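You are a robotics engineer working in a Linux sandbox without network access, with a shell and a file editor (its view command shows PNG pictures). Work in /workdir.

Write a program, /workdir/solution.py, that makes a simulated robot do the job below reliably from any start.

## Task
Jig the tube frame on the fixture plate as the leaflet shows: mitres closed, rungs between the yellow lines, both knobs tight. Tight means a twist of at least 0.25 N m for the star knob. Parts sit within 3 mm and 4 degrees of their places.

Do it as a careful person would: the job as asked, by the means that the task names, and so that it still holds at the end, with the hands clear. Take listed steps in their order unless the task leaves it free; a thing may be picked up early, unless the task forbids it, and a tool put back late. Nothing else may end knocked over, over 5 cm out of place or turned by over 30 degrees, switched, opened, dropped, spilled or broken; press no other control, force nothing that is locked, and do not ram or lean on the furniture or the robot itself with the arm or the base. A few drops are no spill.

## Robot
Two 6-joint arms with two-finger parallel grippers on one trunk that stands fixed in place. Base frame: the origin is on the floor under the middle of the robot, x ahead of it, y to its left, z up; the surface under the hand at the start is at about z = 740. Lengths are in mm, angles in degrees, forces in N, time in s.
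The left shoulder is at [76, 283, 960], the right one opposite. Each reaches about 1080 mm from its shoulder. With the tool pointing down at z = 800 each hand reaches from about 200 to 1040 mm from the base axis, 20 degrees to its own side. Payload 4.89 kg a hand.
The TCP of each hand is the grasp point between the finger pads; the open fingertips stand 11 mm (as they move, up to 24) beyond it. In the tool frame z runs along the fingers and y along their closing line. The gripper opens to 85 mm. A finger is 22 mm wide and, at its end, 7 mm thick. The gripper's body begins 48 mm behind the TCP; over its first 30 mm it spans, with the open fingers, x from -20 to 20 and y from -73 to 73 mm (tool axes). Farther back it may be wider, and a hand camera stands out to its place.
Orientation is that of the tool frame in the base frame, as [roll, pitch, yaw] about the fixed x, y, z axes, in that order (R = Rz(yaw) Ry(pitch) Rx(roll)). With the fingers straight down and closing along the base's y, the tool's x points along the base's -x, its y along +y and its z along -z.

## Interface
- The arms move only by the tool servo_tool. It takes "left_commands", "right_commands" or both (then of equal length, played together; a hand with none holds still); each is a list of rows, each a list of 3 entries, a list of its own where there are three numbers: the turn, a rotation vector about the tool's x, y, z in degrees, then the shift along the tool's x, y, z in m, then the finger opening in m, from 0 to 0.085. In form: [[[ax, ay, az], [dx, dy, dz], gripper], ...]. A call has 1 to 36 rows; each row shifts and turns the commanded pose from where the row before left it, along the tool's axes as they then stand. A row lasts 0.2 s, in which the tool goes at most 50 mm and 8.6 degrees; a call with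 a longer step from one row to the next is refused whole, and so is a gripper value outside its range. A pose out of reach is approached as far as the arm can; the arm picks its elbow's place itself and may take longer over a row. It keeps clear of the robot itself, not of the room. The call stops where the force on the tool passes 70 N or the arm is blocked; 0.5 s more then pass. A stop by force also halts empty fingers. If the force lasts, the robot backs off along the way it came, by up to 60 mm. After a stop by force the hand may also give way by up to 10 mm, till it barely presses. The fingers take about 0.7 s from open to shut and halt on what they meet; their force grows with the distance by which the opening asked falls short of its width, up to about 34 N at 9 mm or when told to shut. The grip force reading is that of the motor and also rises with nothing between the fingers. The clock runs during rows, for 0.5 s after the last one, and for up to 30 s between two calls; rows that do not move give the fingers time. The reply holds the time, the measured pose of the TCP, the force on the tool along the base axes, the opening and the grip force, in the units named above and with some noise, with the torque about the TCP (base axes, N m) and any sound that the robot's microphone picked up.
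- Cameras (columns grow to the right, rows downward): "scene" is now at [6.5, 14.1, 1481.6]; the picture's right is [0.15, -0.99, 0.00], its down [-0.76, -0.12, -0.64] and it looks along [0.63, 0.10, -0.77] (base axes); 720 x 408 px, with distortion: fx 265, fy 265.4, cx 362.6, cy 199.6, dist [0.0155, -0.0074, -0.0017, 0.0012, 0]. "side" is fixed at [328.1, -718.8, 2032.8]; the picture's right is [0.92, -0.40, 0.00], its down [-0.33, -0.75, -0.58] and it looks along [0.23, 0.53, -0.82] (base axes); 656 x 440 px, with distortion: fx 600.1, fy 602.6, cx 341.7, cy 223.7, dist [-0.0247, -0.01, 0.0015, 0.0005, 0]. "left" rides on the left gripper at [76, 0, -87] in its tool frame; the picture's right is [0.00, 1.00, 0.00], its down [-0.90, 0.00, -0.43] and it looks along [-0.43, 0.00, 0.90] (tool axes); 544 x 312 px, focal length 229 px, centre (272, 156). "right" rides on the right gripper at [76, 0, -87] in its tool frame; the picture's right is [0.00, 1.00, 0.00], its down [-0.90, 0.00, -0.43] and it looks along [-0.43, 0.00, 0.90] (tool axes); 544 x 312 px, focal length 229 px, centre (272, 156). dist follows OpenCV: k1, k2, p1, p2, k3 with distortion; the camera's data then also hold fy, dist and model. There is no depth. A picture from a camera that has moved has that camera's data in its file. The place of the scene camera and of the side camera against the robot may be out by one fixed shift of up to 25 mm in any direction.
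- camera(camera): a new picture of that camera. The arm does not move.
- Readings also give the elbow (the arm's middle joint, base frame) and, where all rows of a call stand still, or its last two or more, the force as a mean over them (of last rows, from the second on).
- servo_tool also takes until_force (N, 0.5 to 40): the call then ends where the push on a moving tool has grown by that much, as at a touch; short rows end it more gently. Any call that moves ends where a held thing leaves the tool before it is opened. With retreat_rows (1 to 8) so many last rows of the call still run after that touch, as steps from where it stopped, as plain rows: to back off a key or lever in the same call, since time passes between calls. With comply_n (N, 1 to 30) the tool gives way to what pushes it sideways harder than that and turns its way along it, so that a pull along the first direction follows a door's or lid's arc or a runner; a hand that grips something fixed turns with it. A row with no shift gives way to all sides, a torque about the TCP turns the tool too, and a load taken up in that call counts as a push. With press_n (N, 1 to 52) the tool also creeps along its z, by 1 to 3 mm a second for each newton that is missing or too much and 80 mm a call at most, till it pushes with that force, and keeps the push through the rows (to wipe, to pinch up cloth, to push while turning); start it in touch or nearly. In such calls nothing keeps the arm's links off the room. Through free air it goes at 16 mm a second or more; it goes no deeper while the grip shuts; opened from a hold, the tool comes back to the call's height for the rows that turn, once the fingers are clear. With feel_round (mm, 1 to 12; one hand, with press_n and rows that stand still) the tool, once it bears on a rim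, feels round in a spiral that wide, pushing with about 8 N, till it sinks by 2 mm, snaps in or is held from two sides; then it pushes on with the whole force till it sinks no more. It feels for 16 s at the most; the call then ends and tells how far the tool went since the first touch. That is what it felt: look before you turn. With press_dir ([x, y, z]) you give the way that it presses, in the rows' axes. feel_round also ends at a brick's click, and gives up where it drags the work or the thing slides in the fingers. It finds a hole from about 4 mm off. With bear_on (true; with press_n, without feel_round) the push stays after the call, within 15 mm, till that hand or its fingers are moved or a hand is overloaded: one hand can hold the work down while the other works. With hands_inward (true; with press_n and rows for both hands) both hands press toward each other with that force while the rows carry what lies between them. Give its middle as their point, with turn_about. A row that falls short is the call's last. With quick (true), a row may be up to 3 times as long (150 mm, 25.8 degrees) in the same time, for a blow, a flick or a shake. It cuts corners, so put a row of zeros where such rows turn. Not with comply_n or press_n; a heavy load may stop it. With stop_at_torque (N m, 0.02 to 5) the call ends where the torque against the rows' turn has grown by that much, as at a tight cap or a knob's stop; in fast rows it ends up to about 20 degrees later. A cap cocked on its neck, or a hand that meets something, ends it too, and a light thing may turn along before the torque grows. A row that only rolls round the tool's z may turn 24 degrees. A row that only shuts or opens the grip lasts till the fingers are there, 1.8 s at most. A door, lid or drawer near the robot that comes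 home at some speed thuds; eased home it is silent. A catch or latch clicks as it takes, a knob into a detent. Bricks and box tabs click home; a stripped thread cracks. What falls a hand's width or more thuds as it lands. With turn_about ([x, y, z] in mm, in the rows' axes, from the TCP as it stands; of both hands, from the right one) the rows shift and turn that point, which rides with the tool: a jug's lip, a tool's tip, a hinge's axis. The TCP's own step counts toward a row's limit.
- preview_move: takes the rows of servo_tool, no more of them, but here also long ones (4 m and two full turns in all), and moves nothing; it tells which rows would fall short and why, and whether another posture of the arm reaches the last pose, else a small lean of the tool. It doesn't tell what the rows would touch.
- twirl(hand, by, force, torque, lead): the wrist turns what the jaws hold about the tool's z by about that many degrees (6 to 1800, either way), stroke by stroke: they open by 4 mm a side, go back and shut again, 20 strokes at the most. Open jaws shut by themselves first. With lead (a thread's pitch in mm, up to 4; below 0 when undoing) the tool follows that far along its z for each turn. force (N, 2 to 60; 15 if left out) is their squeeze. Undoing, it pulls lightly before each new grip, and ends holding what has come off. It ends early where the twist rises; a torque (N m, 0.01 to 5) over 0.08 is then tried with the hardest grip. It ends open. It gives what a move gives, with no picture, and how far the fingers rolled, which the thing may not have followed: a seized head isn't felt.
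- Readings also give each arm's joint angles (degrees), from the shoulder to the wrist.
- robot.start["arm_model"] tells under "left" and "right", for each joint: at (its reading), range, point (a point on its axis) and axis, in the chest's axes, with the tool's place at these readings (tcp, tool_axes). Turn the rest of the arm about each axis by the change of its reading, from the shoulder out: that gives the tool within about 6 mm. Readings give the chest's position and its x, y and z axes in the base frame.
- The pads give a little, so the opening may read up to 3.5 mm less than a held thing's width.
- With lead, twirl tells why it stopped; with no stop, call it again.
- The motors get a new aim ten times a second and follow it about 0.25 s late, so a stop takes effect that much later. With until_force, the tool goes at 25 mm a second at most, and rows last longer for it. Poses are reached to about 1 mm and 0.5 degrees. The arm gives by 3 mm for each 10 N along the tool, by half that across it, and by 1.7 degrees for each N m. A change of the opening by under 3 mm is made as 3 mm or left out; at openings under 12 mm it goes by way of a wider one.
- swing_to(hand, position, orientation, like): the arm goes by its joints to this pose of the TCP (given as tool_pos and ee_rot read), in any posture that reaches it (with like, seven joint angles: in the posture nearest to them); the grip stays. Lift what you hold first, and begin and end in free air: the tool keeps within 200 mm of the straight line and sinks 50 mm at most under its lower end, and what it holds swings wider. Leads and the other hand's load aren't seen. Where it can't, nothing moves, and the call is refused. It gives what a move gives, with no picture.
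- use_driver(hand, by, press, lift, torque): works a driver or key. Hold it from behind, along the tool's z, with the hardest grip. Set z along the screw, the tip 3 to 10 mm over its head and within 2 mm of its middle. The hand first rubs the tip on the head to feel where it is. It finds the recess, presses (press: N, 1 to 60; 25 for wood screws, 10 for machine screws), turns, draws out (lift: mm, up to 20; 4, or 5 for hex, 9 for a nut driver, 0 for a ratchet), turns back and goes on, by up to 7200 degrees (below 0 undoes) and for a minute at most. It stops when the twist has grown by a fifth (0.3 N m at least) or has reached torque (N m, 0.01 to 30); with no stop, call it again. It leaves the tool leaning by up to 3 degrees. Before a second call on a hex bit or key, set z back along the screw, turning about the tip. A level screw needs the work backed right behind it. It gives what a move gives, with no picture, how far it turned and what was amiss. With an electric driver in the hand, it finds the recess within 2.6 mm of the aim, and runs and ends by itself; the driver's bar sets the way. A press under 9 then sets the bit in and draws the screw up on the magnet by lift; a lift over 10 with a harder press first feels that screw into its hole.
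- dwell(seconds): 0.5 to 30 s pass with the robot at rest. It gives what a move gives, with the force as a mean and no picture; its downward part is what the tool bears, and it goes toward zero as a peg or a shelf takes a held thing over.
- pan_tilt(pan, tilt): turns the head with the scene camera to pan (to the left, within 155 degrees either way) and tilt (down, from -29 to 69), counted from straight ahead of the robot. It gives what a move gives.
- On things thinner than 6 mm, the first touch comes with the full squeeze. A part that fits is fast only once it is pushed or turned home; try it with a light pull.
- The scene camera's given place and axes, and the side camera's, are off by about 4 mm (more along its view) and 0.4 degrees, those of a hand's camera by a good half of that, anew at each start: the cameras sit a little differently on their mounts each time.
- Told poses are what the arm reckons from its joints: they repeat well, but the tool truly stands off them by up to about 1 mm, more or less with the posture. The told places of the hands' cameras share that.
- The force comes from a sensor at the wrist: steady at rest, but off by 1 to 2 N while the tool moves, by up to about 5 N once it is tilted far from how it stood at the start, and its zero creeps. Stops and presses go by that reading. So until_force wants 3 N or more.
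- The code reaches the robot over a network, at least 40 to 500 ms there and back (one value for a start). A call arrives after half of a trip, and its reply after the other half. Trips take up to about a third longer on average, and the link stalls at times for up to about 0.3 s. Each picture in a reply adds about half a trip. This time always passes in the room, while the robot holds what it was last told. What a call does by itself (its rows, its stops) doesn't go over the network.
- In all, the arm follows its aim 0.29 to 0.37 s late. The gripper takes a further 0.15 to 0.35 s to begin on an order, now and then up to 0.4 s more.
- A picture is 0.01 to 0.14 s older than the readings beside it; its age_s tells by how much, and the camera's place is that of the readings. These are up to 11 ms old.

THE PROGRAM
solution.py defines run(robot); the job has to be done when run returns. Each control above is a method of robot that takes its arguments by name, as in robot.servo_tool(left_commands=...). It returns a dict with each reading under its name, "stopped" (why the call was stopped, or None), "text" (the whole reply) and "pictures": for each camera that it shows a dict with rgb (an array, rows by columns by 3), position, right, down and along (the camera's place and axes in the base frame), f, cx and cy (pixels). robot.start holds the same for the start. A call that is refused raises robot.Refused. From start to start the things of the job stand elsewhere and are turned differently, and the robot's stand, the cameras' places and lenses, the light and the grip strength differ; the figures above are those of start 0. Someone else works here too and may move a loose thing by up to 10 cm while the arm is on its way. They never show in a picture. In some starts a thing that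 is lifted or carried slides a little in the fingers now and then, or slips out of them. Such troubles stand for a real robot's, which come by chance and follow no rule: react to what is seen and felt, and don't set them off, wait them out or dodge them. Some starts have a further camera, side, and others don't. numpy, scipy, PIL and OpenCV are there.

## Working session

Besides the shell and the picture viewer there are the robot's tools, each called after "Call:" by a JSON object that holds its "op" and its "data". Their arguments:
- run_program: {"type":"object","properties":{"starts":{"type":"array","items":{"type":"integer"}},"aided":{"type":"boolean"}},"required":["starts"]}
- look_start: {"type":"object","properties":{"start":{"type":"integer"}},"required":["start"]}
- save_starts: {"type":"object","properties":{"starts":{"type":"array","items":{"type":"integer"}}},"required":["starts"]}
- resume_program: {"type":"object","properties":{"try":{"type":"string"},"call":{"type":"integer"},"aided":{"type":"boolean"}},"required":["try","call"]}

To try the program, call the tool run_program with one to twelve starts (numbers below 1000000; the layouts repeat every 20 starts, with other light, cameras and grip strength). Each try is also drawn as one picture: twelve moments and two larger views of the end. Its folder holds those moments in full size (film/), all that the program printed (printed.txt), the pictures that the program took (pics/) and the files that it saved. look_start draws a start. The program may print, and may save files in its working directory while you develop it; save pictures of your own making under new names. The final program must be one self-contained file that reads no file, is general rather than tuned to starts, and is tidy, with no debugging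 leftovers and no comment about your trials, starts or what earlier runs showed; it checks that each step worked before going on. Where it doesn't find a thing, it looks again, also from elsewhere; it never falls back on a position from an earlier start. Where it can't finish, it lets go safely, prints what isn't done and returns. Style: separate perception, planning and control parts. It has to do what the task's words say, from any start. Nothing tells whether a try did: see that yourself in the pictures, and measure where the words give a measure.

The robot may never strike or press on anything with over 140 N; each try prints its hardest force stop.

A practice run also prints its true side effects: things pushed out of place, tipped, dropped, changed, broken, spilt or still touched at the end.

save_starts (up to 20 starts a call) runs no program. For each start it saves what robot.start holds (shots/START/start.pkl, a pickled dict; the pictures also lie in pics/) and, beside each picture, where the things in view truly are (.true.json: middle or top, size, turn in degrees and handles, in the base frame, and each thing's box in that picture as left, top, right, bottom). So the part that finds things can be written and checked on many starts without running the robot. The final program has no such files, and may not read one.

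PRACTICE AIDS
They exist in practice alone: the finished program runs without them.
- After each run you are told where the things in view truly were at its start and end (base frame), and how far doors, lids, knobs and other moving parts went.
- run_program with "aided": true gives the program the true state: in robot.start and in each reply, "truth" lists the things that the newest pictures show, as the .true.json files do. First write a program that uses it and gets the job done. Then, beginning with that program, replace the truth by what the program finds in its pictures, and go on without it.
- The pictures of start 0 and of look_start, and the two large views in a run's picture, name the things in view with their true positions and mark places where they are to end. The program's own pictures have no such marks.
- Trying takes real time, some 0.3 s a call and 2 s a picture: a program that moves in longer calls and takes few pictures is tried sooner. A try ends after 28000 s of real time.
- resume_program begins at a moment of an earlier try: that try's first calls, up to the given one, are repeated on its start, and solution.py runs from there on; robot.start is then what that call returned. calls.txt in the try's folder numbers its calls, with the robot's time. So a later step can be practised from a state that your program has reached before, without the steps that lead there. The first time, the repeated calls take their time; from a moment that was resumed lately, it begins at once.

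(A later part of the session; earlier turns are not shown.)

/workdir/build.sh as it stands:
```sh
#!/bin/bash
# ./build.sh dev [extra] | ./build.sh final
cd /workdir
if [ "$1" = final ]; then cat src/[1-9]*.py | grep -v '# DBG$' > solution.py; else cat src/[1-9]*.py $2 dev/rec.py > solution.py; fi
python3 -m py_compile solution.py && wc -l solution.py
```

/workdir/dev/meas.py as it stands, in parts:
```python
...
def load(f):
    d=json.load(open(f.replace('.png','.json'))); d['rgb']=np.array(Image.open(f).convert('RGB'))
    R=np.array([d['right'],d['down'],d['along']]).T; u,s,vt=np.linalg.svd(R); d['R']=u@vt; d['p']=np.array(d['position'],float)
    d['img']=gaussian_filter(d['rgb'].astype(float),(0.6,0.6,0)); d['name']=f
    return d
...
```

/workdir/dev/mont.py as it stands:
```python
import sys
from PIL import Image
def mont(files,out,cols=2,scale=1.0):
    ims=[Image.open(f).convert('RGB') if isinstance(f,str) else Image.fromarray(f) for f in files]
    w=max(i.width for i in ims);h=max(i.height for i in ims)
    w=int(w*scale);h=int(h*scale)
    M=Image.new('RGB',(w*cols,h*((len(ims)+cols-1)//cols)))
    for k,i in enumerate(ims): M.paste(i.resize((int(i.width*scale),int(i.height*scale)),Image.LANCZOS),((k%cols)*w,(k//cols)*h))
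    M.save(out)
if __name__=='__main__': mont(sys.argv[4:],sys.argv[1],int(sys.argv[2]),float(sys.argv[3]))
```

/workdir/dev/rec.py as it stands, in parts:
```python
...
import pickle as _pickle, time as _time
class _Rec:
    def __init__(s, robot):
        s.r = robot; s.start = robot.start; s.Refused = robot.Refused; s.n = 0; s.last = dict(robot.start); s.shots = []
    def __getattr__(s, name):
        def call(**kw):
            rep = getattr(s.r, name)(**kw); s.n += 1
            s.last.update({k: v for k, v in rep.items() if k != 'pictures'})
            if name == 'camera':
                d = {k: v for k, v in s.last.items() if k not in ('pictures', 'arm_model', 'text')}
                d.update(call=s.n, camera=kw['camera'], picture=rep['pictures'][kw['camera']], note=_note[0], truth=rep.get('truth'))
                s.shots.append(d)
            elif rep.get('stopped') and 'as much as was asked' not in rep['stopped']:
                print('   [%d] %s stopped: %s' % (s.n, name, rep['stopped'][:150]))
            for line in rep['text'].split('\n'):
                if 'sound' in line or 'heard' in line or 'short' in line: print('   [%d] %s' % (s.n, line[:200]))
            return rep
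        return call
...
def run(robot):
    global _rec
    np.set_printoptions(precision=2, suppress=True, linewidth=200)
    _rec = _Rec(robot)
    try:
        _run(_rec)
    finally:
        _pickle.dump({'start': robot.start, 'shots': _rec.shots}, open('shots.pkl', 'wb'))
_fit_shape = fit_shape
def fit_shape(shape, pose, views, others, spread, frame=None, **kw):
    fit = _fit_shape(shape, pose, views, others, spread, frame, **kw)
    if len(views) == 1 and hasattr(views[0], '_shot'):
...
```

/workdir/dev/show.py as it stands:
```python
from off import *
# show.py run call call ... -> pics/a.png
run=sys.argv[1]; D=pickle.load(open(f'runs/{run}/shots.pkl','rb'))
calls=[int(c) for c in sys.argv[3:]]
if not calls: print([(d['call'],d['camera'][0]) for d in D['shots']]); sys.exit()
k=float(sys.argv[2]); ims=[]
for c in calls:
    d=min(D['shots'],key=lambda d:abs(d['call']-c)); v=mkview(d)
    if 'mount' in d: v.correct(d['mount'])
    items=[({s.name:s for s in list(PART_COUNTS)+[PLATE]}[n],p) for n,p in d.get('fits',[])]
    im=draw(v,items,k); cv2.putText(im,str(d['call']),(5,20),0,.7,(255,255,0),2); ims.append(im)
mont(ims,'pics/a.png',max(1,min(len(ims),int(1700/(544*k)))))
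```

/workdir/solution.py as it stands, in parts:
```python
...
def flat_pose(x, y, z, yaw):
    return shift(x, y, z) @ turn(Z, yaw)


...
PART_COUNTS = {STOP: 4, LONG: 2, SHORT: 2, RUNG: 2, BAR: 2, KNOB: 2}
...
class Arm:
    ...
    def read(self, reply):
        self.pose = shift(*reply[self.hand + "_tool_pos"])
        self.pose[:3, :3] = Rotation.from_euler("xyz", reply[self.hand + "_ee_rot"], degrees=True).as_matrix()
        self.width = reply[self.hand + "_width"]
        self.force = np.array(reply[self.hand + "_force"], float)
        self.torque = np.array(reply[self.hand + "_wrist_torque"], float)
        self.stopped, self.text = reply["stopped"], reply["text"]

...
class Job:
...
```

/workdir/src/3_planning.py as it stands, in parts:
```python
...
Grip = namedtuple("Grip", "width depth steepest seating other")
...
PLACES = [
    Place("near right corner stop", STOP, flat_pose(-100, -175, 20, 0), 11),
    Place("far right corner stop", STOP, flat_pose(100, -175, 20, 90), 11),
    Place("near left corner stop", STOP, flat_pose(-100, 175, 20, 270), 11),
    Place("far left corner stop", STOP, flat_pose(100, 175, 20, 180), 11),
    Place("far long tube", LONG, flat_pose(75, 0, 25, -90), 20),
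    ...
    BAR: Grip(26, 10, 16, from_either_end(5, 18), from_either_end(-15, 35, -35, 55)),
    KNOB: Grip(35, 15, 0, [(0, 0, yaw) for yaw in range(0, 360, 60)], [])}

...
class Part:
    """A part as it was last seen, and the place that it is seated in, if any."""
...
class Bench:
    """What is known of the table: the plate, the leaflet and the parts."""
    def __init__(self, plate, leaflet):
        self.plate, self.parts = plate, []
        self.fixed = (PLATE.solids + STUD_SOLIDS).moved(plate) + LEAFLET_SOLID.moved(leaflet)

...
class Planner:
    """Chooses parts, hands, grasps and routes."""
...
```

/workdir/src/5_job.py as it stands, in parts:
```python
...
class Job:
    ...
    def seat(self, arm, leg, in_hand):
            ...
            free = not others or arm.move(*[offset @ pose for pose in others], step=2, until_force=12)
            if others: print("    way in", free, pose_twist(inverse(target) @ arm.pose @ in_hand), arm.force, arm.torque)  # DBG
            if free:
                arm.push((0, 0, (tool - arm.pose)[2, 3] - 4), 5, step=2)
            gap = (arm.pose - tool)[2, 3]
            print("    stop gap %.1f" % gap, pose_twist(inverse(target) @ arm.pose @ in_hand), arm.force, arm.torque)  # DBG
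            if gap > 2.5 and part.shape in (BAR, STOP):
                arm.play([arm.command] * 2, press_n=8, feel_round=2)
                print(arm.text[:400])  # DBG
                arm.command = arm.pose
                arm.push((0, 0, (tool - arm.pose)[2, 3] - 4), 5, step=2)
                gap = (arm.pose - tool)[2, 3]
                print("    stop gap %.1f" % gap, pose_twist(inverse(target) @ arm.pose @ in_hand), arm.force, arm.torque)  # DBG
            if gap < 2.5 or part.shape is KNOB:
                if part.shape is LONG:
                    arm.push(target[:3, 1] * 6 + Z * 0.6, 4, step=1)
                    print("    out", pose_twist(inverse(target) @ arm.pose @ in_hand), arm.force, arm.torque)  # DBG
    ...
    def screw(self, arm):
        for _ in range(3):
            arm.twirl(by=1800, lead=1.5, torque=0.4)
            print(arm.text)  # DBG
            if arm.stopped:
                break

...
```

```bash
cd /workdir && python3 - <<'E'
p='dev/rec.py'; s=open(p).read()
s=s.replace("_pickle.dump({'start': robot.start, 'shots': _rec.shots}","_pickle.dump({'start': robot.start, 'shots': _rec.shots, 'states': _states}")
s+='''_states = {}
_transfer = Job.transfer
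def _transfer2(self, leg):
    _states[_rec.n] = dict(mounts={h: a.mount for h, a in self.arms.items()}, woods={h: a.wood for h, a in self.arms.items()},
                           plate=self.bench.plate, leaflet=self.bench.leaflet,
                           parts=[(p.shape.name, p.pose, p.place and p.place.name) for p in self.bench.parts])
    return _transfer(self, leg)
Job.transfer = _transfer2
def _restore(state):
    def survey(self):
        for h, a in self.arms.items():
            a.mount, a.wood, a.opening = state['mounts'][h], state['woods'][h], min(85, a.width)
        self.bench = Bench(state['plate'], state['leaflet'])
        self.planner = Planner(self.bench, {hand: arm.kinematics for hand, arm in self.arms.items()})
        for name, pose, place in state['parts']:
            part = Part(next(s for s in PART_COUNTS if s.name == name), pose)
            part.place = next((p for p in PLACES if p.name == place), None)
            self.bench.parts.append(part)
    Job.survey = survey
'''
open(p,'w').write(s)
p='src/3_planning.py'; s=open(p).read()
s=s.replace("self.plate, self.parts = plate, []","self.plate, self.leaflet, self.parts = plate, leaflet, []")
s=s.replace("KNOB: Grip(35, 15, 0, [(0, 0, yaw) for yaw in range(0, 360, 60)], [])}","KNOB: Grip(39, 15, 0, [(0, 0, yaw) for yaw in range(0, 360, 30)], [])}")
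open(p,'w').write(s)
E
cat > dev/resume.py <<'E'
import sys,pickle,base64,subprocess
run,call=sys.argv[1],int(sys.argv[2])
subprocess.run(['./build.sh','dev']+sys.argv[3:])
D=pickle.load(open(f'runs/{run}/shots.pkl','rb')); print(sorted(D['states']))
open('solution.py','a').write('import base64\n_restore(_pickle.loads(base64.b64decode(%r)))\n'%base64.b64encode(pickle.dumps(D['states'][call])))
E
python3 - <<'E'
import sys; sys.path.insert(0,'dev')
from off import *
import base64,subprocess
plate=flat_pose(674.89,50.29,762,0)
parts=[(p.shape.name,plate@p.pose,p.name) for p in PLACES[:12]]+[('star knob',flat_pose(796,-268,766,0),None),('star knob',flat_pose(783,-169.5,766,-22),None)]
st=dict(mounts={'right':np.array([0.51,-2.37,3.64,-0.01,-0.03,-0.09,-0.26]),'left':np.array([0.79,-1.04,0.74,-0.1,0.16,0.09,-0.13])},woods={'left':None,'right':None},plate=plate,leaflet=flat_pose(919,-38,740,1),parts=parts)
D=pickle.load(open('runs/009_start0/shots.pkl','rb')); D['states']={231:st}; pickle.dump(D,open('runs/009_start0/shots.pkl','wb'))
E
python3 dev/resume.py 009_start0 231
```

```text
1236 solution.py
[231]
```

Call:
{"op": "resume_program", "data": {"try": "009_start0", "call": 231, "aided": true}}

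```text
start 0: the program ran to its end; ended at 888 s after 37 calls; force stops 0; side effects: none; picture: runs/010_start0/film.png
truly, at the start (base frame, mm): corner stop middle [460.0, -152.0, 756.0], turned 140.0 degrees; corner stop middle [803.0, -384.0, 756.0], turned 123.0 degrees; corner stop middle [674.0, -358.0, 756.0], turned -150.0 degrees; corner stop middle [697.0, -221.0, 756.0], turned -77.0 degrees; long mitred tube middle [618.0, 286.0, 752.0], turned 3.0 degrees; short mitred tube middle [569.0, 422.0, 752.0], turned 3.0 degrees; square-cut rung middle [807.0, 421.0, 752.0], turned 9.0 degrees; red clamp bar middle [859.0, 147.0, 746.0], turned -94.0 degrees; long mitred tube middle [731.0, 359.0, 752.0], turned -4.0 degrees; short mitred tube middle [643.0, 518.0, 752.0], turned -14.0 degrees; square-cut rung middle [881.0, 484.0, 752.0], turned -13.0 degrees; red clamp bar middle [845.0, -55.0, 746.0], turned -90.0 degrees; star knob middle [783.0, -170.0, 753.0], turned -22.0 degrees; star knob middle [796.0, -268.0, 753.0], turned 60.0 degrees
truly, at the end (base frame, mm): corner stop middle [600.0, 200.0, 766.0], turned 90.0 degrees; corner stop middle [750.0, -100.0, 766.0], turned -90.0 degrees; corner stop middle [600.0, -100.0, 766.0], turned -180.0 degrees; corner stop middle [750.0, 200.0, 766.0], turned 0.0 degrees; long mitred tube middle [599.0, 50.0, 774.0], turned -90.0 degrees; short mitred tube middle [676.0, 200.0, 774.0], turned 180.0 degrees; square-cut rung middle [674.0, 0.0, 774.0], turned 0.0 degrees; red clamp bar middle [675.0, -50.0, 793.0], turned 0.0 degrees; long mitred tube middle [751.0, 51.0, 774.0], turned 90.0 degrees; short mitred tube middle [676.0, -100.0, 774.0], turned 0.0 degrees;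 square-cut rung middle [675.0, 100.0, 774.0], turned 0.0 degrees; red clamp bar middle [675.0, 149.0, 793.0], turned 180.0 degrees; star knob middle [675.0, 150.0, 812.0], turned -33.0 degrees; star knob middle [675.0, -50.0, 812.0], turned 31.0 degrees
.03, -0.42, 0.22]
left_wrist_torque: [0.06, -0.01, -0.01]
left_width: 85.2
left_finger_force: 0.1
left_joint angles: [-31.0, -20.8, 0.0, 120.4, 99.9, 90.0, -30.9]
left_elbow: [-65.9, 336.0, 1357.0]
right_tool_pos: [674.9, 150.1, 839.2]
right_ee_rot: [179.9, 0.2, 60.5]
right_force: [-0.4, -0.7, -0.7]
right_mean force: [-0.54, -0.39, -0.83]
right_wrist_torque: [0.06, -0.07, -0.01]
right_width: 58.0
right_finger_force: 0.0
right_joint angles: [33.7, 56.3, 0.0, 50.7, 106.8, 90.1, 153.2]
right_elbow: [350.0, -218.0, 1195.9]
chest position: [-0.1, 0.1, 959.9]
chest axes: [[1.0, 0.0, 0.0], [0.0, 1.0, 0.0], [0.0, 0.0, 1.0]]
head pan, tilt: [8.7, 50.2]
fingers rolled: 1140.0
strokes: 7
clock: 851.2
left_tool_pos: [417.6, 478.6, 1049.8]
left_ee_rot: [179.9, 0.2, -179.8]
left_force: [0.1, -0.3, 0.4]
left_mean force: [0.07, -0.31, 0.35]
left_wrist_torque: [0.05, 0.02, -0.01]
left_width: 85.2
left_finger_force: 0.0
left_joint angles: [-31.0, -20.8, 0.0, 120.4, 99.9, 90.0, -30.9]
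left_elbow: [-65.9, 336.0, 1357.0]
right_tool_pos: [674.8, 150.1, 836.6]
right_ee_rot: [-180.0, 0.1, 61.3]
right_force: [-1.0, 0.2, 0.0]
right_mean force: [-0.79, 0.32, 0.04]
right_wrist_torque: [-0.04, -0.14, 0.0]
right_width: 58.0
right_finger_force: 0.1
right_joint angles: [33.6, 56.3, 0.0, 51.1, 107.3, 90.0, 152.4]
right_elbow: [351.1, -218.1, 1196.0]
chest position: [-0.1, 0.1, 959.9]
chest axes: [[1.0, 0.0, 0.0], [0.0, 1.0, 0.0], [0.0, 0.0, 1.0]]
head pan, tilt: [8.7, 50.2]
fingers rolled: 900.0
strokes: 6
   [33] twirl stopped: the twist at the wrist rose to the torque asked for
clock: 878.7
left_tool_pos: [417.6, 478.6, 1049.8]
left_ee_rot: [179.9, 0.2, -179.8]
left_force: [-0.1, -0.3, 0.2]
left_mean force: [0.06, -0.27, 0.15]
left_wrist_torque: [0.04, -0.01, -0.01]
left_width: 85.2
left_finger_force: 0.0
left_joint angles: [-31.0, -20.8, 0.0, 120.4, 99.9, 90.0, -30.9]
left_elbow: [-65.9, 336.0, 1357.0]
right_tool_pos: [674.7, 150.5, 836.6]
right_ee_rot: [-179.8, 0.0, 133.1]
right_force: [-0.7, -0.1, -0.6]
right_mean force: [-0.69, -0.02, -0.47]
right_wrist_torque: [0.0, -0.1, 0.01]
right_width: 58.0
right_finger_force: 0.2
right_joint angles: [33.7, 56.4, 0.0, 50.8, 107.1, 90.1, 80.6]
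right_elbow: [351.0, -218.0, 1195.0]
chest position: [-0.1, 0.1, 959.9]
chest axes: [[1.0, 0.0, 0.0], [0.0, 1.0, 0.0], [0.0, 0.0, 1.0]]
head pan, tilt: [8.7, 50.2]
fingers rolled: 126.0
strokes: 3
stopped: the twist at the wrist rose to the torque asked for
    confirm [ 0.6  -0.04  1.08] s0.32 w0.00 n63
```

```bash
cd /workdir; ls runs | tail -2; grep -v -e '^left_' -e '^right_joint' -e '^chest' -e '^head' -e elbow runs/010*/printed.txt | cut -c1-400 | head -70
```

```text
009_start0
010_start0
[0] right star knob: right direct cost 0.0 [ 796. -268.  753.]
    confirm [ 0.4  -0.42  0.43] s0.83 w0.00 n67
    closed w39.2 [-1.1 -0.4  0.4] [ 0.05 -0.16  0.01] [ 0.2  -0.07  0.9  -0.2   0.2   0.03]
    held0 [-0.67  0.24 -0.54  0.03  0.17  0.02] s0.82 w0.20 n66
    held1 [-0.98 -0.06 -0.56  0.02  0.07  0.01] s0.83 w0.50 n66 w39.2 [-0.6 -0.6 -1.1] [ 0.06 -0.11  0.  ]
    plate [ 0.02 -0.06 -0.26  0.02 -0.    0.08] s0.95 w0.84 n291
    settle [ 0.78 -1.23 -0.06] [-0.06  0.22 -0.21] [-1.32  0.07 -0.16] [-0.06  0.22 -0.21] [ 0.08  0.37 -0.06] [-0.06  0.22 -0.21]
    stop gap 9.0 [ 0.55 -0.16  8.96  0.06 -0.22  0.21] [-0.2  0.1  0.9] [-0.05 -0.1   0.01]
clock: 581.1
right_tool_pos: [675.2, -49.5, 836.4]
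right_ee_rot: [180.0, 0.1, 50.2]
right_force: [-0.7, 0.4, -0.4]
right_mean force: [-0.58, 0.43, -0.16]
right_wrist_torque: [-0.08, -0.1, 0.0]
right_width: 58.0
right_finger_force: 0.2
fingers rolled: 1030.0
strokes: 7
clock: 648.4
right_tool_pos: [674.9, -49.9, 833.8]
right_ee_rot: [179.4, 0.0, 50.7]
right_force: [-0.8, -0.5, 0.0]
right_mean force: [-0.72, -0.46, 0.01]
right_wrist_torque: [0.06, -0.13, 0.01]
right_width: 58.0
right_finger_force: 0.0
fingers rolled: 900.0
strokes: 6
   [16] twirl stopped: the twist at the wrist rose to the torque asked for
clock: 686.3
right_tool_pos: [674.2, -50.0, 832.9]
right_ee_rot: [-179.5, 0.1, -161.6]
right_force: [-0.2, -1.4, 0.2]
right_mean force: [-0.42, -1.22, 0.19]
right_wrist_torque: [0.17, -0.04, 0.01]
right_width: 58.0
right_finger_force: 0.1
fingers rolled: 255.0
strokes: 4
stopped: the twist at the wrist rose to the torque asked for
    confirm [  0.19  -0.28 -23.6 ] s0.78 w0.50 n59
[19] left star knob: right direct cost 0.1 [ 783. -170.  753.]
    confirm [ 0.23 -0.2   0.52] s0.70 w0.00 n66
    closed w39.2 [-0.7 -1.   0.5] [ 0.11 -0.12  0.01] [ 0.32  0.09 -0.8   0.2   0.    0.12]
    held0 [-0.   -0.45  0.24 -0.03  0.26 -0.01] s0.66 w0.00 n66
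    held1 [ 0.24 -0.33  0.28  0.06  0.27  0.01] s0.82 w0.17 n66 w39.2 [-0.9 -0.2 -1.1] [ 0.   -0.14  0.01]
    plate [ 0.55 -0.5  -0.28 -0.03 -0.02  0.08] s0.83 w0.62 n244
    settle [-0.34 -0.03 -0.14] [0.13 0.25 0.19]
    stop gap 9.8 [ 0.26 -0.39  9.85 -0.18 -0.16 -0.19] [-0.1 -0.5  0.9] [ 0.04 -0.01  0.01]
clock: 782.6
right_tool_pos: [674.9, 150.1, 839.2]
right_ee_rot: [179.9, 0.2, 60.5]
right_force: [-0.4, -0.7, -0.7]
right_mean force: [-0.54, -0.39, -0.83]
right_wrist_torque: [0.06, -0.07, -0.01]
right_width: 58.0
right_finger_force: 0.0
fingers rolled: 1140.0
strokes: 7
clock: 851.2
right_tool_pos: [674.8, 150.1, 836.6]
right_ee_rot: [-180.0, 0.1, 61.3]
right_force: [-1.0, 0.2, 0.0]
right_mean force: [-0.79, 0.32, 0.04]
right_wrist_torque: [-0.04, -0.14, 0.0]
right_width: 58.0
right_finger_force: 0.1
fingers rolled: 900.0
strokes: 6
   [33] twirl stopped: the twist at the wrist rose to the torque asked for
```

View /workdir/runs/010_start0/film.png

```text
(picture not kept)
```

```bash
cd /workdir && python3 dev/show.py 010_start0 1; python3 dev/show.py 010_start0 1.5 2 6 8 19 22 36; ls runs/010_start0
```

```text
[(2, 'r'), (6, 'r'), (8, 'r'), (19, 'r'), (21, 'r'), (25, 'r'), (27, 'r'), (36, 'r')]
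calls.txt
film
film.png
pics
printed.txt
shots.pkl
solution.py
```

View /workdir/pics/a.png

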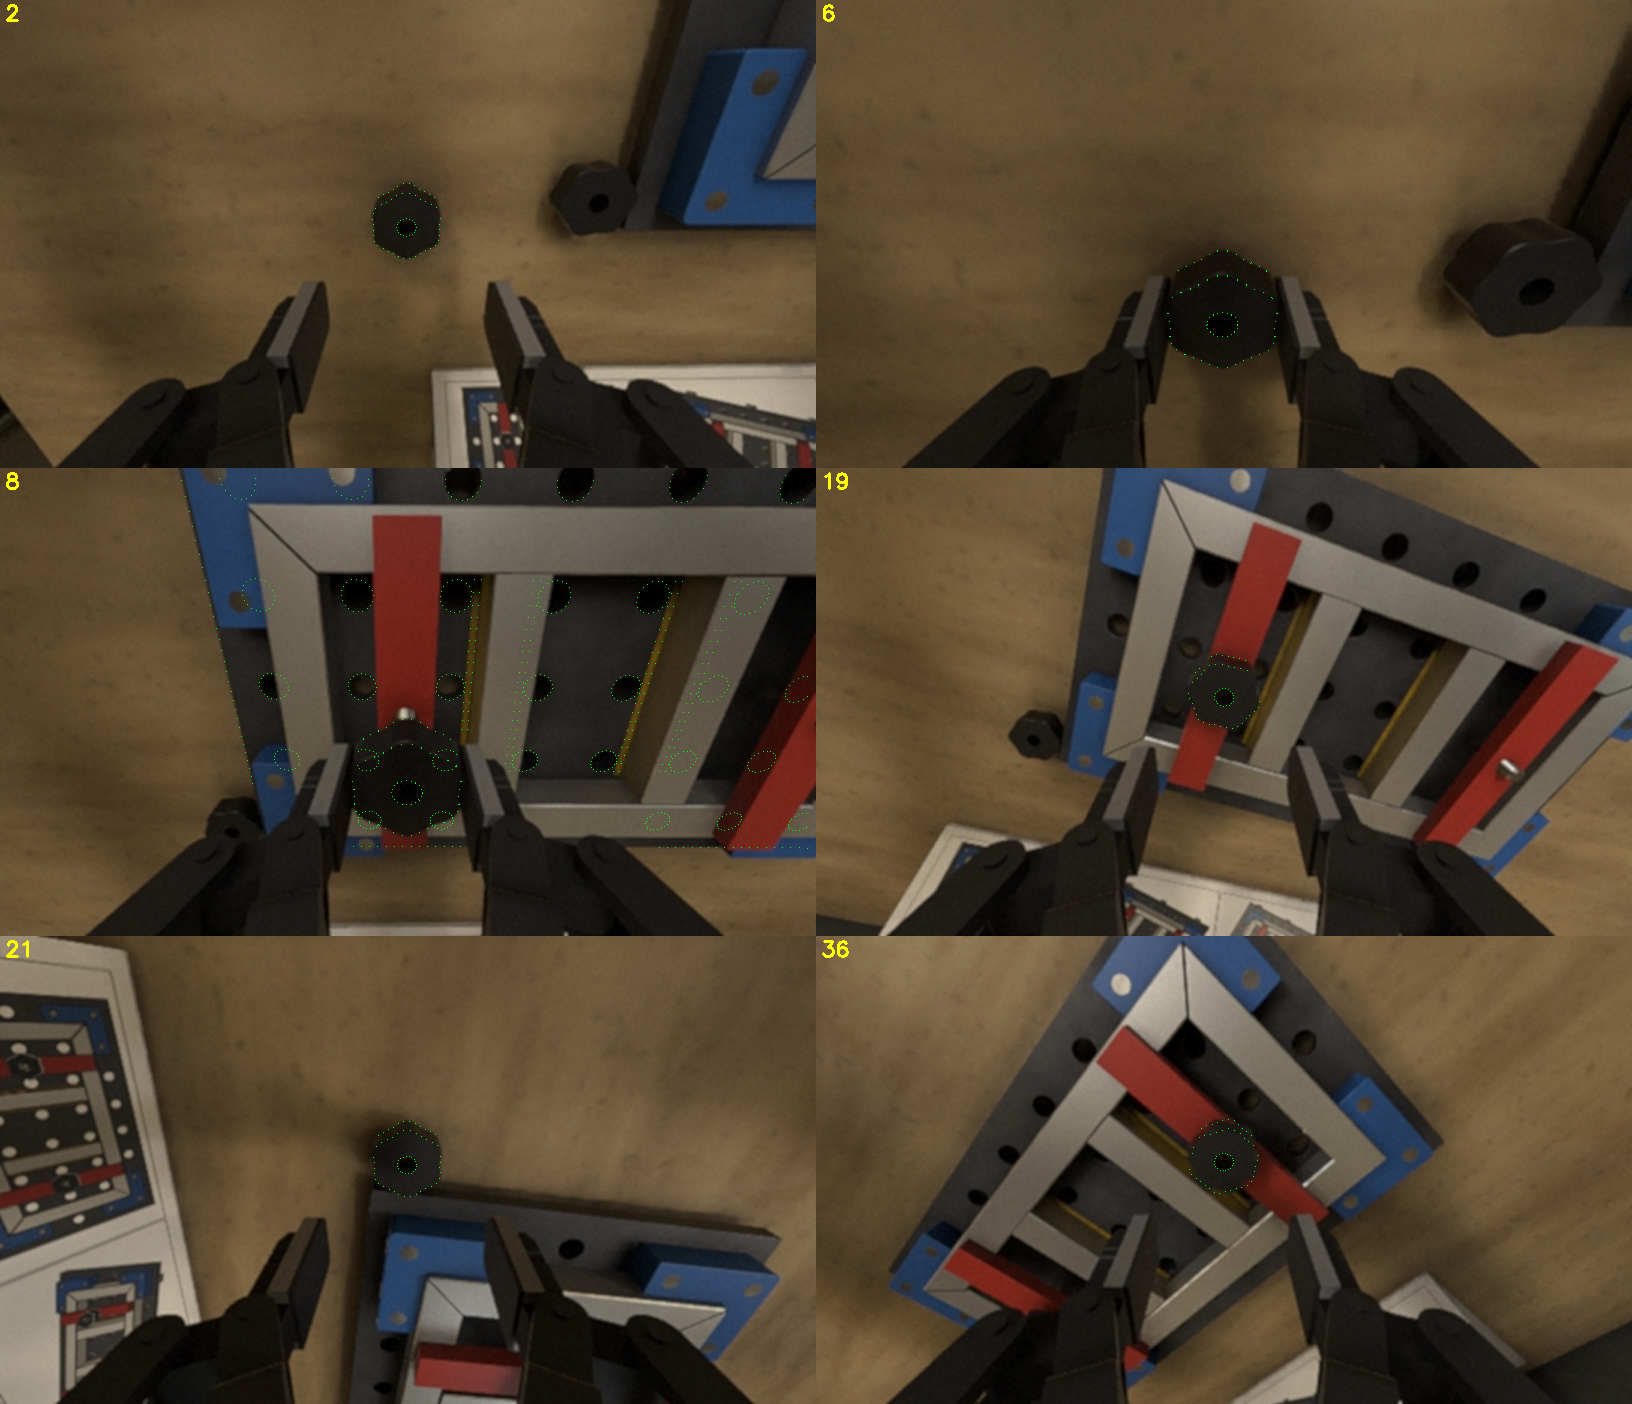

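```bash
cd /workdir && python3 - <<'E'
p='dev/rec.py'; s=open(p).read()
s=s.replace("class _Rec:","""_log = []
def print(*a, **k):
    _log.append(' '.join(str(x) for x in a))
class _Rec:""")
s=s.replace("    finally:\n","    finally:\n        open('log.txt', 'w').write('\\n'.join(_log) + '\\n')\n")
open(p,'w').write(s)
p='src/5_job.py'; s=open(p).read()
s=s.replace("            print(arm.text)  # DBG","            print('    twirl', arm.pose[:3, 3], arm.text.split('fingers rolled')[-1].replace('\\n', ' '))  # DBG")
s=s.replace("print(arm.text[:400])  # DBG","print('    feel', [l for l in arm.text.split('\\n') if not l.startswith(('left', 'right', 'chest', 'head', 'clock'))])  # DBG")
s=s.replace("for _ in range(3):\n            arm.twirl","for _ in range(5):\n            arm.twirl")
open(p,'w').write(s)
E
./build.sh dev
```

```text
1240 solution.py
```

Call:
{"op": "run_program", "data": {"starts": [1,2,3,4,5,6], "aided": true}}

```text
start 1: the program ran to its end; ended at 990 s after 308 calls; force stops 0; side effects: none; picture: runs/011_start1/film.png
truly, at the start (base frame, mm): corner stop middle [744.0, -458.0, 756.0], turned 162.0 degrees; corner stop middle [522.0, -329.0, 756.0], turned 23.0 degrees; corner stop middle [735.0, -313.0, 756.0], turned 79.0 degrees; corner stop middle [889.0, -452.0, 756.0], turned 115.0 degrees; long mitred tube middle [797.0, 305.0, 752.0], turned -1.0 degrees; short mitred tube middle [730.0, 412.0, 752.0], turned 4.0 degrees; square-cut rung middle [971.0, 406.0, 752.0], turned -4.0 degrees; red clamp bar middle [956.0, 134.0, 746.0], turned -95.0 degrees; long mitred tube middle [866.0, 355.0, 752.0], turned -2.0 degrees; short mitred tube middle [742.0, 518.0, 752.0], turned 4.0 degrees; square-cut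 rung middle [906.0, 492.0, 752.0], turned -29.0 degrees; red clamp bar middle [933.0, -79.0, 746.0], turned -96.0 degrees; star knob middle [964.0, -216.0, 753.0], turned -124.0 degrees; star knob middle [852.0, -220.0, 753.0], turned -69.0 degrees
truly, at the end (base frame, mm): corner stop middle [700.0, -100.0, 766.0], turned -180.0 degrees; corner stop middle [700.0, 200.0, 766.0], turned 90.0 degrees; corner stop middle [850.0, -100.0, 766.0], turned -90.0 degrees; corner stop middle [850.0, 200.0, 766.0], turned 0.0 degrees; long mitred tube middle [851.0, 50.0, 774.0], turned 90.0 degrees; short mitred tube middle [775.0, -100.0, 774.0], turned 0.0 degrees; square-cut rung middle [775.0, 100.0, 774.0], turned 180.0 degrees; red clamp bar middle [775.0, -50.0, 793.0], turned 0.0 degrees; long mitred tube middle [699.0, 50.0, 774.0], turned -90.0 degrees; short mitred tube middle [775.0, 200.0, 774.0], turned -180.0 degrees; square-cut rung middle [775.0, 0.0, 774.0], turned -180.0 degrees; red clamp bar middle [775.0, 151.0, 793.0], turned 0.0 degrees; star knob middle [775.0, 150.0, 812.0], turned -161.0 degrees; star knob middle [775.0, -50.0, 812.0], turned -98.0 degrees

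start 2: the program ran to its end; ended at 836 s after 285 calls; force stops 0; side effects: none; picture: runs/011_start2/film.png
truly, at the start (base frame, mm): corner stop middle [435.0, -32.0, 756.0], turned 1.0 degrees; corner stop middle [441.0, -253.0, 756.0], turned -116.0 degrees; corner stop middle [558.0, -153.0, 756.0], turned 162.0 degrees; corner stop middle [620.0, -275.0, 756.0], turned 168.0 degrees; long mitred tube middle [694.0, 347.0, 752.0], turned -1.0 degrees; short mitred tube middle [654.0, 455.0, 752.0], turned -1.0 degrees; square-cut rung middle [835.0, 462.0, 752.0], turned -1.0 degrees; red clamp bar middle [842.0, 211.0, 746.0], turned -88.0 degrees; long mitred tube middle [657.0, 402.0, 752.0], turned 2.0 degrees; short mitred tube middle [601.0, 555.0, 752.0], turned 30.0 degrees; square-cut rung middle [860.0, 544.0, 752.0], turned -14.0 degrees; red clamp bar middle [842.0, -16.0, 746.0], turned -85.0 degrees; star knob middle [710.0, -139.0, 753.0], turned -59.0 degrees; star knob middle [900.0, -323.0, 753.0], turned 141.0 degrees
truly, at the end (base frame, mm): corner stop middle [600.0, 250.0, 766.0], turned 90.0 degrees; corner stop middle [750.0, 250.0, 766.0], turned 0.0 degrees; corner stop middle [750.0, -50.0, 766.0], turned -90.0 degrees; corner stop middle [600.0, -50.0, 766.0], turned -180.0 degrees; long mitred tube middle [751.0, 100.0, 774.0], turned 90.0 degrees; short mitred tube middle [675.0, -50.0, 774.0], turned 0.0 degrees; square-cut rung middle [674.0, 50.0, 774.0], turned 0.0 degrees; red clamp bar middle [675.0, 0.0, 793.0], turned 0.0 degrees; long mitred tube middle [599.0, 100.0, 774.0], turned -90.0 degrees; short mitred tube middle [675.0, 250.0, 774.0], turned -180.0 degrees; square-cut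 rung middle [675.0, 149.0, 774.0], turned 0.0 degrees; red clamp bar middle [675.0, 200.0, 793.0], turned 180.0 degrees; star knob middle [675.0, 0.0, 812.0], turned -102.0 degrees; star knob middle [675.0, 200.0, 812.0], turned 77.0 degrees

start 3: the program ran to its end; ended at 553 s after 275 calls; force stops 0; side effects: none; picture: runs/011_start3/film.png
truly, at the start (base frame, mm): corner stop middle [641.0, -261.0, 756.0], turned -136.0 degrees; corner stop middle [543.0, -431.0, 756.0], turned -8.0 degrees; corner stop middle [780.0, -223.0, 756.0], turned -47.0 degrees; corner stop middle [750.0, -416.0, 756.0], turned 159.0 degrees; long mitred tube middle [733.0, 286.0, 752.0], turned 4.0 degrees; short mitred tube middle [692.0, 412.0, 752.0], turned 2.0 degrees; square-cut rung middle [926.0, 411.0, 752.0], turned -1.0 degrees; red clamp bar middle [935.0, 159.0, 746.0], turned 92.0 degrees; long mitred tube middle [760.0, 351.0, 752.0], turned 3.0 degrees; short mitred tube middle [649.0, 503.0, 752.0], turned 1.0 degrees; square-cut rung middle [886.0, 531.0, 752.0], turned 25.0 degrees; red clamp bar middle [940.0, -66.0, 746.0], turned -76.0 degrees; star knob middle [872.0, -202.0, 753.0], turned -84.0 degrees; star knob middle [972.0, -338.0, 753.0], turned -26.0 degrees
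truly, at the end (base frame, mm): corner stop middle [700.0, -100.0, 766.0], turned -180.0 degrees; corner stop middle [850.0, 200.0, 766.0], turned 0.0 degrees; corner stop middle [700.0, 200.0, 766.0], turned 90.0 degrees; corner stop middle [850.0, -100.0, 766.0], turned -90.0 degrees; long mitred tube middle [699.0, 51.0, 774.0], turned -90.0 degrees; short mitred tube middle [775.0, -101.0, 774.0], turned 0.0 degrees; square-cut rung middle [776.0, 100.0, 774.0], turned 0.0 degrees; red clamp bar middle [774.0, -50.0, 793.0], turned 0.0 degrees; long mitred tube middle [851.0, 50.0, 774.0], turned 90.0 degrees; short mitred tube middle [775.0, 200.0, 774.0], turned -180.0 degrees; square-cut rung middle [774.0, 0.0, 774.0], turned 0.0 degrees; red clamp bar middle [774.0, 151.0, 793.0], turned -180.0 degrees; star knob middle [871.0, -203.0, 753.0], turned -87.0 degrees; star knob middle [972.0, -338.0, 753.0], turned -26.0 degrees; tube frame leaflet middle [1115.0, 110.0, 873.0], turned -88.0 degrees

start 4: the program did not end by itself; ended at 67 s after 40 calls; force stops 0; side effects: none; picture: runs/011_start4/film.png
truly, at the start (base frame, mm): corner stop middle [712.0, -504.0, 756.0], turned 161.0 degrees; corner stop middle [607.0, -468.0, 756.0], turned -85.0 degrees; corner stop middle [469.0, -349.0, 756.0], turned -117.0 degrees; corner stop middle [440.0, -481.0, 756.0], turned 13.0 degrees; long mitred tube middle [767.0, 149.0, 752.0], turned 6.0 degrees; short mitred tube middle [640.0, 264.0, 752.0], turned 0.0 degrees; square-cut rung middle [851.0, 274.0, 752.0], turned 5.0 degrees; red clamp bar middle [854.0, 4.0, 746.0], turned -84.0 degrees; long mitred tube middle [795.0, 217.0, 752.0], turned -2.0 degrees; short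 mitred tube middle [622.0, 349.0, 752.0], turned 21.0 degrees; square-cut rung middle [889.0, 336.0, 752.0], turned 8.0 degrees; red clamp bar middle [844.0, -197.0, 746.0], turned -87.0 degrees; star knob middle [715.0, -327.0, 753.0], turned -115.0 degrees; star knob middle [841.0, -472.0, 753.0], turned 81.0 degrees
truly, at the end (base frame, mm): corner stop middle [712.0, -504.0, 756.0], turned 161.0 degrees; corner stop middle [607.0, -468.0, 756.0], turned -85.0 degrees; corner stop middle [469.0, -349.0, 756.0], turned -117.0 degrees; corner stop middle [440.0, -481.0, 756.0], turned 13.0 degrees; long mitred tube middle [767.0, 149.0, 752.0], turned 6.0 degrees; short mitred tube middle [640.0, 264.0, 752.0], turned 0.0 degrees; square-cut rung middle [851.0, 274.0, 752.0], turned 5.0 degrees; red clamp bar middle [854.0, 4.0, 746.0], turned -84.0 degrees; long mitred tube middle [795.0, 217.0, 752.0], turned -2.0 degrees; short mitred tube middle [622.0, 349.0, 752.0], turned 21.0 degrees; square-cut rung middle [889.0, 336.0, 752.0], turned 8.0 degrees; red clamp bar middle [844.0, -197.0, 746.0], turned -87.0 degrees; star knob middle [715.0, -327.0, 753.0], turned -115.0 degrees; star knob middle [841.0, -472.0, 753.0], turned 81.0 degrees; hex key set middle [1040.0, 400.0, 754.0], turned -70.0 degrees

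start 5: the program ran to its end; ended at 991 s after 304 calls; force stops 0; side effects: none; picture: runs/011_start5/film.png
truly, at the start (base frame, mm): corner stop middle [500.0, -126.0, 756.0], turned 43.0 degrees; corner stop middle [648.0, -183.0, 756.0], turned -27.0 degrees; corner stop middle [991.0, -293.0, 756.0], turned 99.0 degrees; corner stop middle [544.0, -384.0, 756.0], turned 54.0 degrees; long mitred tube middle [797.0, 334.0, 752.0], turned 3.0 degrees; short mitred tube middle [616.0, 476.0, 752.0], turned 2.0 degrees; square-cut rung middle [797.0, 461.0, 752.0], turned -2.0 degrees; red clamp bar middle [858.0, 184.0, 746.0], turned -86.0 degrees; long mitred tube middle [632.0, 402.0, 752.0], turned 2.0 degrees; short mitred tube middle [596.0, 552.0, 752.0], turned -9.0 degrees; square-cut rung middle [770.0, 580.0, 752.0], turned -16.0 degrees; red clamp bar middle [861.0, -55.0, 746.0], turned -104.0 degrees; star knob middle [748.0, -179.0, 753.0], turned -113.0 degrees; star knob middle [821.0, -259.0, 753.0], turned -57.0 degrees
truly, at the end (base frame, mm): corner stop middle [600.0, 250.0, 766.0], turned 90.0 degrees; corner stop middle [750.0, -50.0, 766.0], turned -90.0 degrees; corner stop middle [750.0, 250.0, 766.0], turned 0.0 degrees; corner stop middle [600.0, -50.0, 766.0], turned -180.0 degrees; long mitred tube middle [599.0, 100.0, 774.0], turned -90.0 degrees; short mitred tube middle [675.0, -50.0, 774.0], turned 0.0 degrees; square-cut rung middle [675.0, 149.0, 774.0], turned 0.0 degrees; red clamp bar middle [676.0, 0.0, 793.0], turned 0.0 degrees; long mitred tube middle [751.0, 100.0, 774.0], turned 90.0 degrees; short mitred tube middle [675.0, 250.0, 774.0], turned -180.0 degrees; square-cut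 rung middle [676.0, 50.0, 774.0], turned 0.0 degrees; red clamp bar middle [674.0, 201.0, 793.0], turned -180.0 degrees; star knob middle [675.0, 0.0, 812.0], turned -152.0 degrees; star knob middle [675.0, 200.0, 812.0], turned 142.0 degrees

start 6: the program ran to its end; ended at 950 s after 282 calls; force stops 0; side effects: none; picture: runs/011_start6/film.png
truly, at the start (base frame, mm): corner stop middle [596.0, -296.0, 756.0], turned -78.0 degrees; corner stop middle [526.0, -449.0, 756.0], turned -6.0 degrees; corner stop middle [711.0, -325.0, 756.0], turned 74.0 degrees; corner stop middle [753.0, -482.0, 756.0], turned 62.0 degrees; long mitred tube middle [711.0, 186.0, 752.0], turned 4.0 degrees; short mitred tube middle [690.0, 314.0, 752.0], turned 0.0 degrees; square-cut rung middle [953.0, 269.0, 752.0], turned -29.0 degrees; red clamp bar middle [913.0, 64.0, 746.0], turned -89.0 degrees; long mitred tube middle [701.0, 269.0, 752.0], turned 1.0 degrees; short mitred tube middle [612.0, 375.0, 752.0], turned -173.0 degrees; square-cut rung middle [815.0, 451.0, 752.0], turned -179.0 degrees; red clamp bar middle [888.0, -188.0, 746.0], turned -94.0 degrees; star knob middle [904.0, -382.0, 753.0], turned 36.0 degrees; star knob middle [833.0, -334.0, 753.0], turned -132.0 degrees
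truly, at the end (base frame, mm): corner stop middle [800.0, -200.0, 766.0], turned -90.0 degrees; corner stop middle [800.0, 100.0, 766.0], turned 0.0 degrees; corner stop middle [650.0, -200.0, 766.0], turned -180.0 degrees; corner stop middle [650.0, 100.0, 766.0], turned 90.0 degrees; long mitred tube middle [649.0, -49.0, 774.0], turned -90.0 degrees; short mitred tube middle [725.0, 100.0, 774.0], turned 180.0 degrees; square-cut rung middle [725.0, 0.0, 774.0], turned -180.0 degrees; red clamp bar middle [724.0, 50.0, 793.0], turned 0.0 degrees; long mitred tube middle [801.0, -50.0, 774.0], turned 90.0 degrees; short mitred tube middle [725.0, -199.0, 774.0], turned 0.0 degrees; square-cut rung middle [725.0, -99.0, 774.0], turned 180.0 degrees; red clamp bar middle [726.0, -150.0, 793.0], turned 0.0 degrees; star knob middle [725.0, 50.0, 812.0], turned -32.0 degrees; star knob middle [725.0, -150.0, 812.0], turned 142.0 degrees
```

```bash
cd /workdir; for s in 1 2 3 4 5 6; do echo == $s; grep -e TROUBLE -e 'Not done' -e stopped -e sound -e feel -e heard runs/011_start$s/log.txt | grep -v twist | cut -c1-250; done
```

```text
== 1
   [228] servo_tool stopped: stopped in row 2 (left hand): it sank and bears again, or is held from two sides; the commanded pose is now the measured one
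    feel ['the left tool went since the first touch: [-0.2, -0.5, -13.0]', 'stopped in row 2 (left hand): it sank and bears again, or is held from two sides; the commanded pose is now the measured one']
== 2
  TROUBLE the part has moved
== 3
    feel ['the right tool went since the first touch: [0.2, 0.8, -0.1]']
   [275] servo_tool stopped: stopped in row 5 (right hand): the held thing left the tool; the commanded pose is now the measured one
  TROUBLE stopped in row 5 (right hand): the held thing left the tool; the commanded pose is now the measured one
Not done: stopped in row 5 (right hand): the held thing left the tool; the commanded pose is now the measured one
== 4
== 5
    feel ['the left tool went since the first touch: [-0.7, -0.1, -0.3]']
== 6
   [242] servo_tool stopped: stopped in row 2 (left hand): it sank and bears again, or is held from two sides; the commanded pose is now the measured one
    feel ['the left tool went since the first touch: [-1.8, 0.9, -0.6]', 'stopped in row 2 (left hand): it sank and bears again, or is held from two sides; the commanded pose is now the measured one']grep: runs/011_start4/log.txt: No such file or directory
```

```bash
cd /workdir && tail -15 runs/011_start4/printed.txt; ls runs/011_start4; echo; tail -12 runs/011_start3/log.txt; grep -B3 -A8 'TROUBLE' runs/011_start2/log.txt | cut -c1-150; for s in 1 3 5 6; do echo == $s; grep -B5 -A3 feel runs/011_start$s/log.txt | cut -c1-170; done
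```

```text
calls.txt
film
film.png
pics
printed.txt
solution.py

    plate [-0.64 -0.3  -0.27 -0.02  0.   -0.02] s0.99 w0.97 n274
   [264] right hand out of reach, approached as far as the arm can: row 1 (row 1: joint 3 at its end (1 is at the shoulder); short by 5.0 mm and 1.0 degrees)
    settle [-1.18  1.57  2.  ] [-0.12  1.89 -0.25] [1.52 2.07 0.7 ] [-0.21  0.68 -0.24] [1.42 2.17 0.8 ] [-0.21  0.68 -0.24]
    stop gap -4.2 [-0.76 -2.23 -3.97  0.21 -0.68  0.24] [ 0.4 -0.2  0. ] [0.02 0.07 0.  ]
    confirm [0.3  0.87 0.87] s0.90 w0.80 n32
[268] right star knob: right direct cost 0.0 [ 872. -202.  753.]
    confirm [-0.3   0.    0.15] s0.93 w0.50 n66
    closed w39.2 [ 0.6 -0.2 -0.3] [0.03 0.08 0.  ] [-1.36 -1.2   0.13 -0.1   0.2  -0.05]
    held0 [ 1.29  0.85 -0.41  0.08 -0.2   0.01] s0.87 w0.33 n64
   [275] servo_tool stopped: stopped in row 5 (right hand): the held thing left the tool; the commanded pose is now the measured one
  TROUBLE stopped in row 5 (right hand): the held thing left the tool; the commanded pose is now the measured one
Not done: stopped in row 5 (right hand): the held thing left the tool; the commanded pose is now the measured one
[87] far left corner stop: left direct cost 0.4 [ 440. -253.  755.]
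    confirm [ 0.58  3.14 -0.11] s0.52 w0.00 n217
  found corner stop [(array([ 442., -253.]), 1.0)]
  TROUBLE the part has moved
[91] far left corner stop: left direct cost 0.4 [ 442. -253.  755.]
    confirm [-0.36  0.6  -0.09] s0.83 w0.00 n217
    closed w24.0 [-0.3  0.4 -0.3] [-0.05  0.    0.01] [-0.06  0.03  0.25 -0.3  -0.1   0.08]
    held0 [-0.42  0.3   0.3   0.06  0.15 -0.31] s0.86 w0.29 n190
    held1 [-0.47 -0.12  0.15 -0.    0.08 -0.27] s0.82 w0.00 n192 w24.0 [ 0.3  0.3 -1.7] [-0.04  0.01  0.01]
    plate [-0.19  0.22 -0.12  0.03 -0.03 -0.01] s1.00 w1.00 n189
    settle [0.34 0.11 1.3 ] [ 0.24 -0.13  0.26] [1.34 0.21 0.3 ] [ 0.24 -0.13  0.26] [ 0.14  0.01 -0.  ] [ 0.24 -0.13  0.26]
    stop gap -0.5 [-0.23  0.43 -0.52  0.05  0.07 -0.15] [-0.5 -0.1 -0.2] [ 0.04 -0.11  0.01]
== 1
    held1 [ 0.28  0.53  2.   -0.02 -0.24 -0.02] s0.73 w0.25 n152 w26.8 [ 0.6 -0.2 -1.6] [ 0.02  0.1  -0.02]
    plate [ 0.16  0.43  0.12  0.03 -0.01  0.01] s0.98 w0.95 n280
    settle [ 0.29 -0.26 -0.52] [ 0.21 -0.17  0.14]
    stop gap 12.5 [ 0.01 -0.61 12.52  0.11 -0.07 -0.14] [ 0.9 -0.2  0.2] [0.14 0.09 0.  ]
   [228] servo_tool stopped: stopped in row 2 (left hand): it sank and bears again, or is held from two sides; the commanded pose is now the measured one
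    feel ['the left tool went since the first touch: [-0.2, -0.5, -13.0]', 'stopped in row 2 (left hand): it sank and bears again, or is held from two sides; the commande
    stop gap -0.6 [ 0.59 -0.26 -0.58  0.61  0.03 -0.14] [ 0.3 -0.5  1.5] [ 0.1   0.04 -0.01]
    confirm [-0.2  -0.2  -0.29] s0.91 w0.56 n163
[232] left clamp bar: right stage cost 13.6 [932. -81. 746.]
== 3
    held0 [-0.46  0.36  5.79 -0.44  0.19 -1.  ] s0.71 w0.33 n170
    held1 [ 0.71  0.43  1.47 -0.12 -0.09 -0.44] s0.63 w0.10 n171 w26.0 [ 0.6  0.  -1.9] [0.01 0.11 0.  ]
    plate [-0.72 -0.34  0.   -0.02 -0.01 -0.03] s0.99 w0.96 n232
    settle [-0.2  -0.37 -1.42] [-0.08 -0.01 -0.12] [-0.2  -0.37 -1.22] [-0.08  0.09 -0.12] [-0.2  -0.27 -1.22] [-0.08  0.19 -0.12]
    stop gap 24.3 [-0.12  0.81 24.42  0.18 -0.29  0.24] [ 0.6 -0.2 -0.5] [ 0.06  0.08 -0.01]
    feel ['the right tool went since the first touch: [0.2, 0.8, -0.1]']
    stop gap 7.7 [ 2.08  1.2   7.57  0.09  0.41 -0.28] [-3.5 -1.6  1.2] [0.08 0.14 0.01]
    held1 [ -0.75   0.57  23.38  -0.27 -13.58   0.43] s0.60 w0.20 n52 w0.0 [ 0.6 -0.5 -0.7] [0.08 0.09 0.01]
    plate [-0.64 -0.3  -0.27 -0.02  0.   -0.02] s0.99 w0.97 n274
== 5
    held0 [ 0.12  0.06  0.41  0.32 -0.59 -0.32] s0.75 w0.00 n191
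    held1 [-0.04 -0.09  0.54  0.21 -0.71 -0.17] s0.84 w0.00 n192 w24.0 [-0.6 -0.3 -1.6] [ 0.01 -0.06  0.  ]
    plate [-0.23 -0.14 -0.03  0.   -0.01 -0.02] s1.00 w1.00 n206
    settle [ 0.62 -0.07  1.25] [-0.29  0.08 -0.04] [-0.48 -0.17  0.15] [-0.29  0.08 -0.14]
    stop gap 8.8 [-0.01  0.11  8.99 -0.02  0.29  0.14] [ 0.  -1.  -2.2] [ 0.11  0.02 -0.01]
    feel ['the left tool went since the first touch: [-0.7, -0.1, -0.3]']
    stop gap -0.7 [ 0.47 -0.63 -0.8  -0.32 -0.31  0.74] [ 0.9 -5.8  0.5] [-0.02 -0.02 -0.31]
    confirm [-0.03 -0.49  0.2 ] s0.83 w0.14 n188
[91] far left corner stop: right stage cost 6.8 [ 990. -294.  755.]
== 6
    held1 [ 0.95  0.21  2.19 -0.03  0.58 -0.15] s0.99 w0.95 n138 w26.5 [ 1.7  0.  -2.1] [-0.01  0.24  0.01]
    plate [-0.54 -0.12  0.21 -0.06  0.02 -0.04] s0.99 w0.95 n245
    settle [ 0.66 -0.02 -0.76] [ 0.01 -0.06 -0.12] [-0.04  0.08  0.24] [ 0.01 -0.06 -0.12]
    stop gap 6.1 [-0.7  -0.1   6.05 -0.19 -0.16  0.12] [ 0.9  2.5 -3.4] [0.2  0.16 0.02]
   [242] servo_tool stopped: stopped in row 2 (left hand): it sank and bears again, or is held from two sides; the commanded pose is now the measured one
    feel ['the left tool went since the first touch: [-1.8, 0.9, -0.6]', 'stopped in row 2 (left hand): it sank and bears again, or is held from two sides; the commanded 
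    stop gap 0.3 [ 0.73 -0.72  0.29  0.41  0.44  0.01] [ 1.3  0.1 -0.3] [ 0.01  0.12 -0.01]
    confirm [ 0.52 -0.31 -0.17] s0.93 w0.67 n166
[246] right star knob: right direct cost 0.0 [ 833. -333.  753.]
```

```bash
cd /workdir && for s in 1 2 3 5 6; do echo == $s; grep -e '^\[' -e held1 runs/011_start$s/log.txt | cut -c1-75 | awk '/^\[/{n=$0;next}{gsub(/[\[\]]/," "); if (($2>1.2||$2<-1.2||$4>1.5||$4<-1.5||$6>1.2||$6<-1.2)) print n, $0}'; done
```

```text
== 1
[57] far right corner stop: right direct cost 0.4 [ 734. -314.  755.]     held1   1.24  0.04  1.14  0.23 -0.09  0.06  s0.82 w0.00 n191 w24.0  -0.
[151] right short tube: left direct cost 0.9 [730. 412. 752.]     held1   1.21  0.46  0.48 -0.01 -0.25 -0.27  s0.98 w0.95 n116 w25.2   0.
[216] right clamp bar: left direct cost 6.1 [955. 133. 746.]     held1   0.28  0.53  2.   -0.02 -0.24 -0.02  s0.73 w0.25 n152 w26.8   0.
== 2
== 3
[56] far right corner stop: right direct cost 0.4 [ 749. -415.  756.]     held1  -1.33  0.36  0.53  0.22  0.4   0.05  s0.71 w0.00 n192 w24.0   0.
[72] near left corner stop: right direct cost 0.3 [ 779. -223.  756.]     held1   3.57 -0.74  2.82  0.33 -7.1   0.06  s0.89 w0.00 n191 w24.0  -0.
[241] left clamp bar: right direct cost 12.1 [940. -66. 746.]     held1   -0.75   0.57  23.38  -0.27 -13.58   0.43  s0.60 w0.20 n52 w0.0 
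== 5
== 6
[40] near right corner stop: right direct cost 0.0 [ 711. -325.  756.]     held1  -1.45 -0.17 -0.45 -0.15 -0.24 -0.18  s0.79 w0.00 n192 w24.0   0.
[147] right short tube: right direct cost 0.0 [510.   0. 752.]     held1   1.71  1.14 -0.37  0.12 -0.33 -0.3   s0.83 w0.57 n127 w25.2   0.
[228] left clamp bar: left direct cost 4.0 [913.  64. 746.]     held1   0.95  0.21  2.19 -0.03  0.58 -0.15  s0.99 w0.95 n138 w26.5   1.
```

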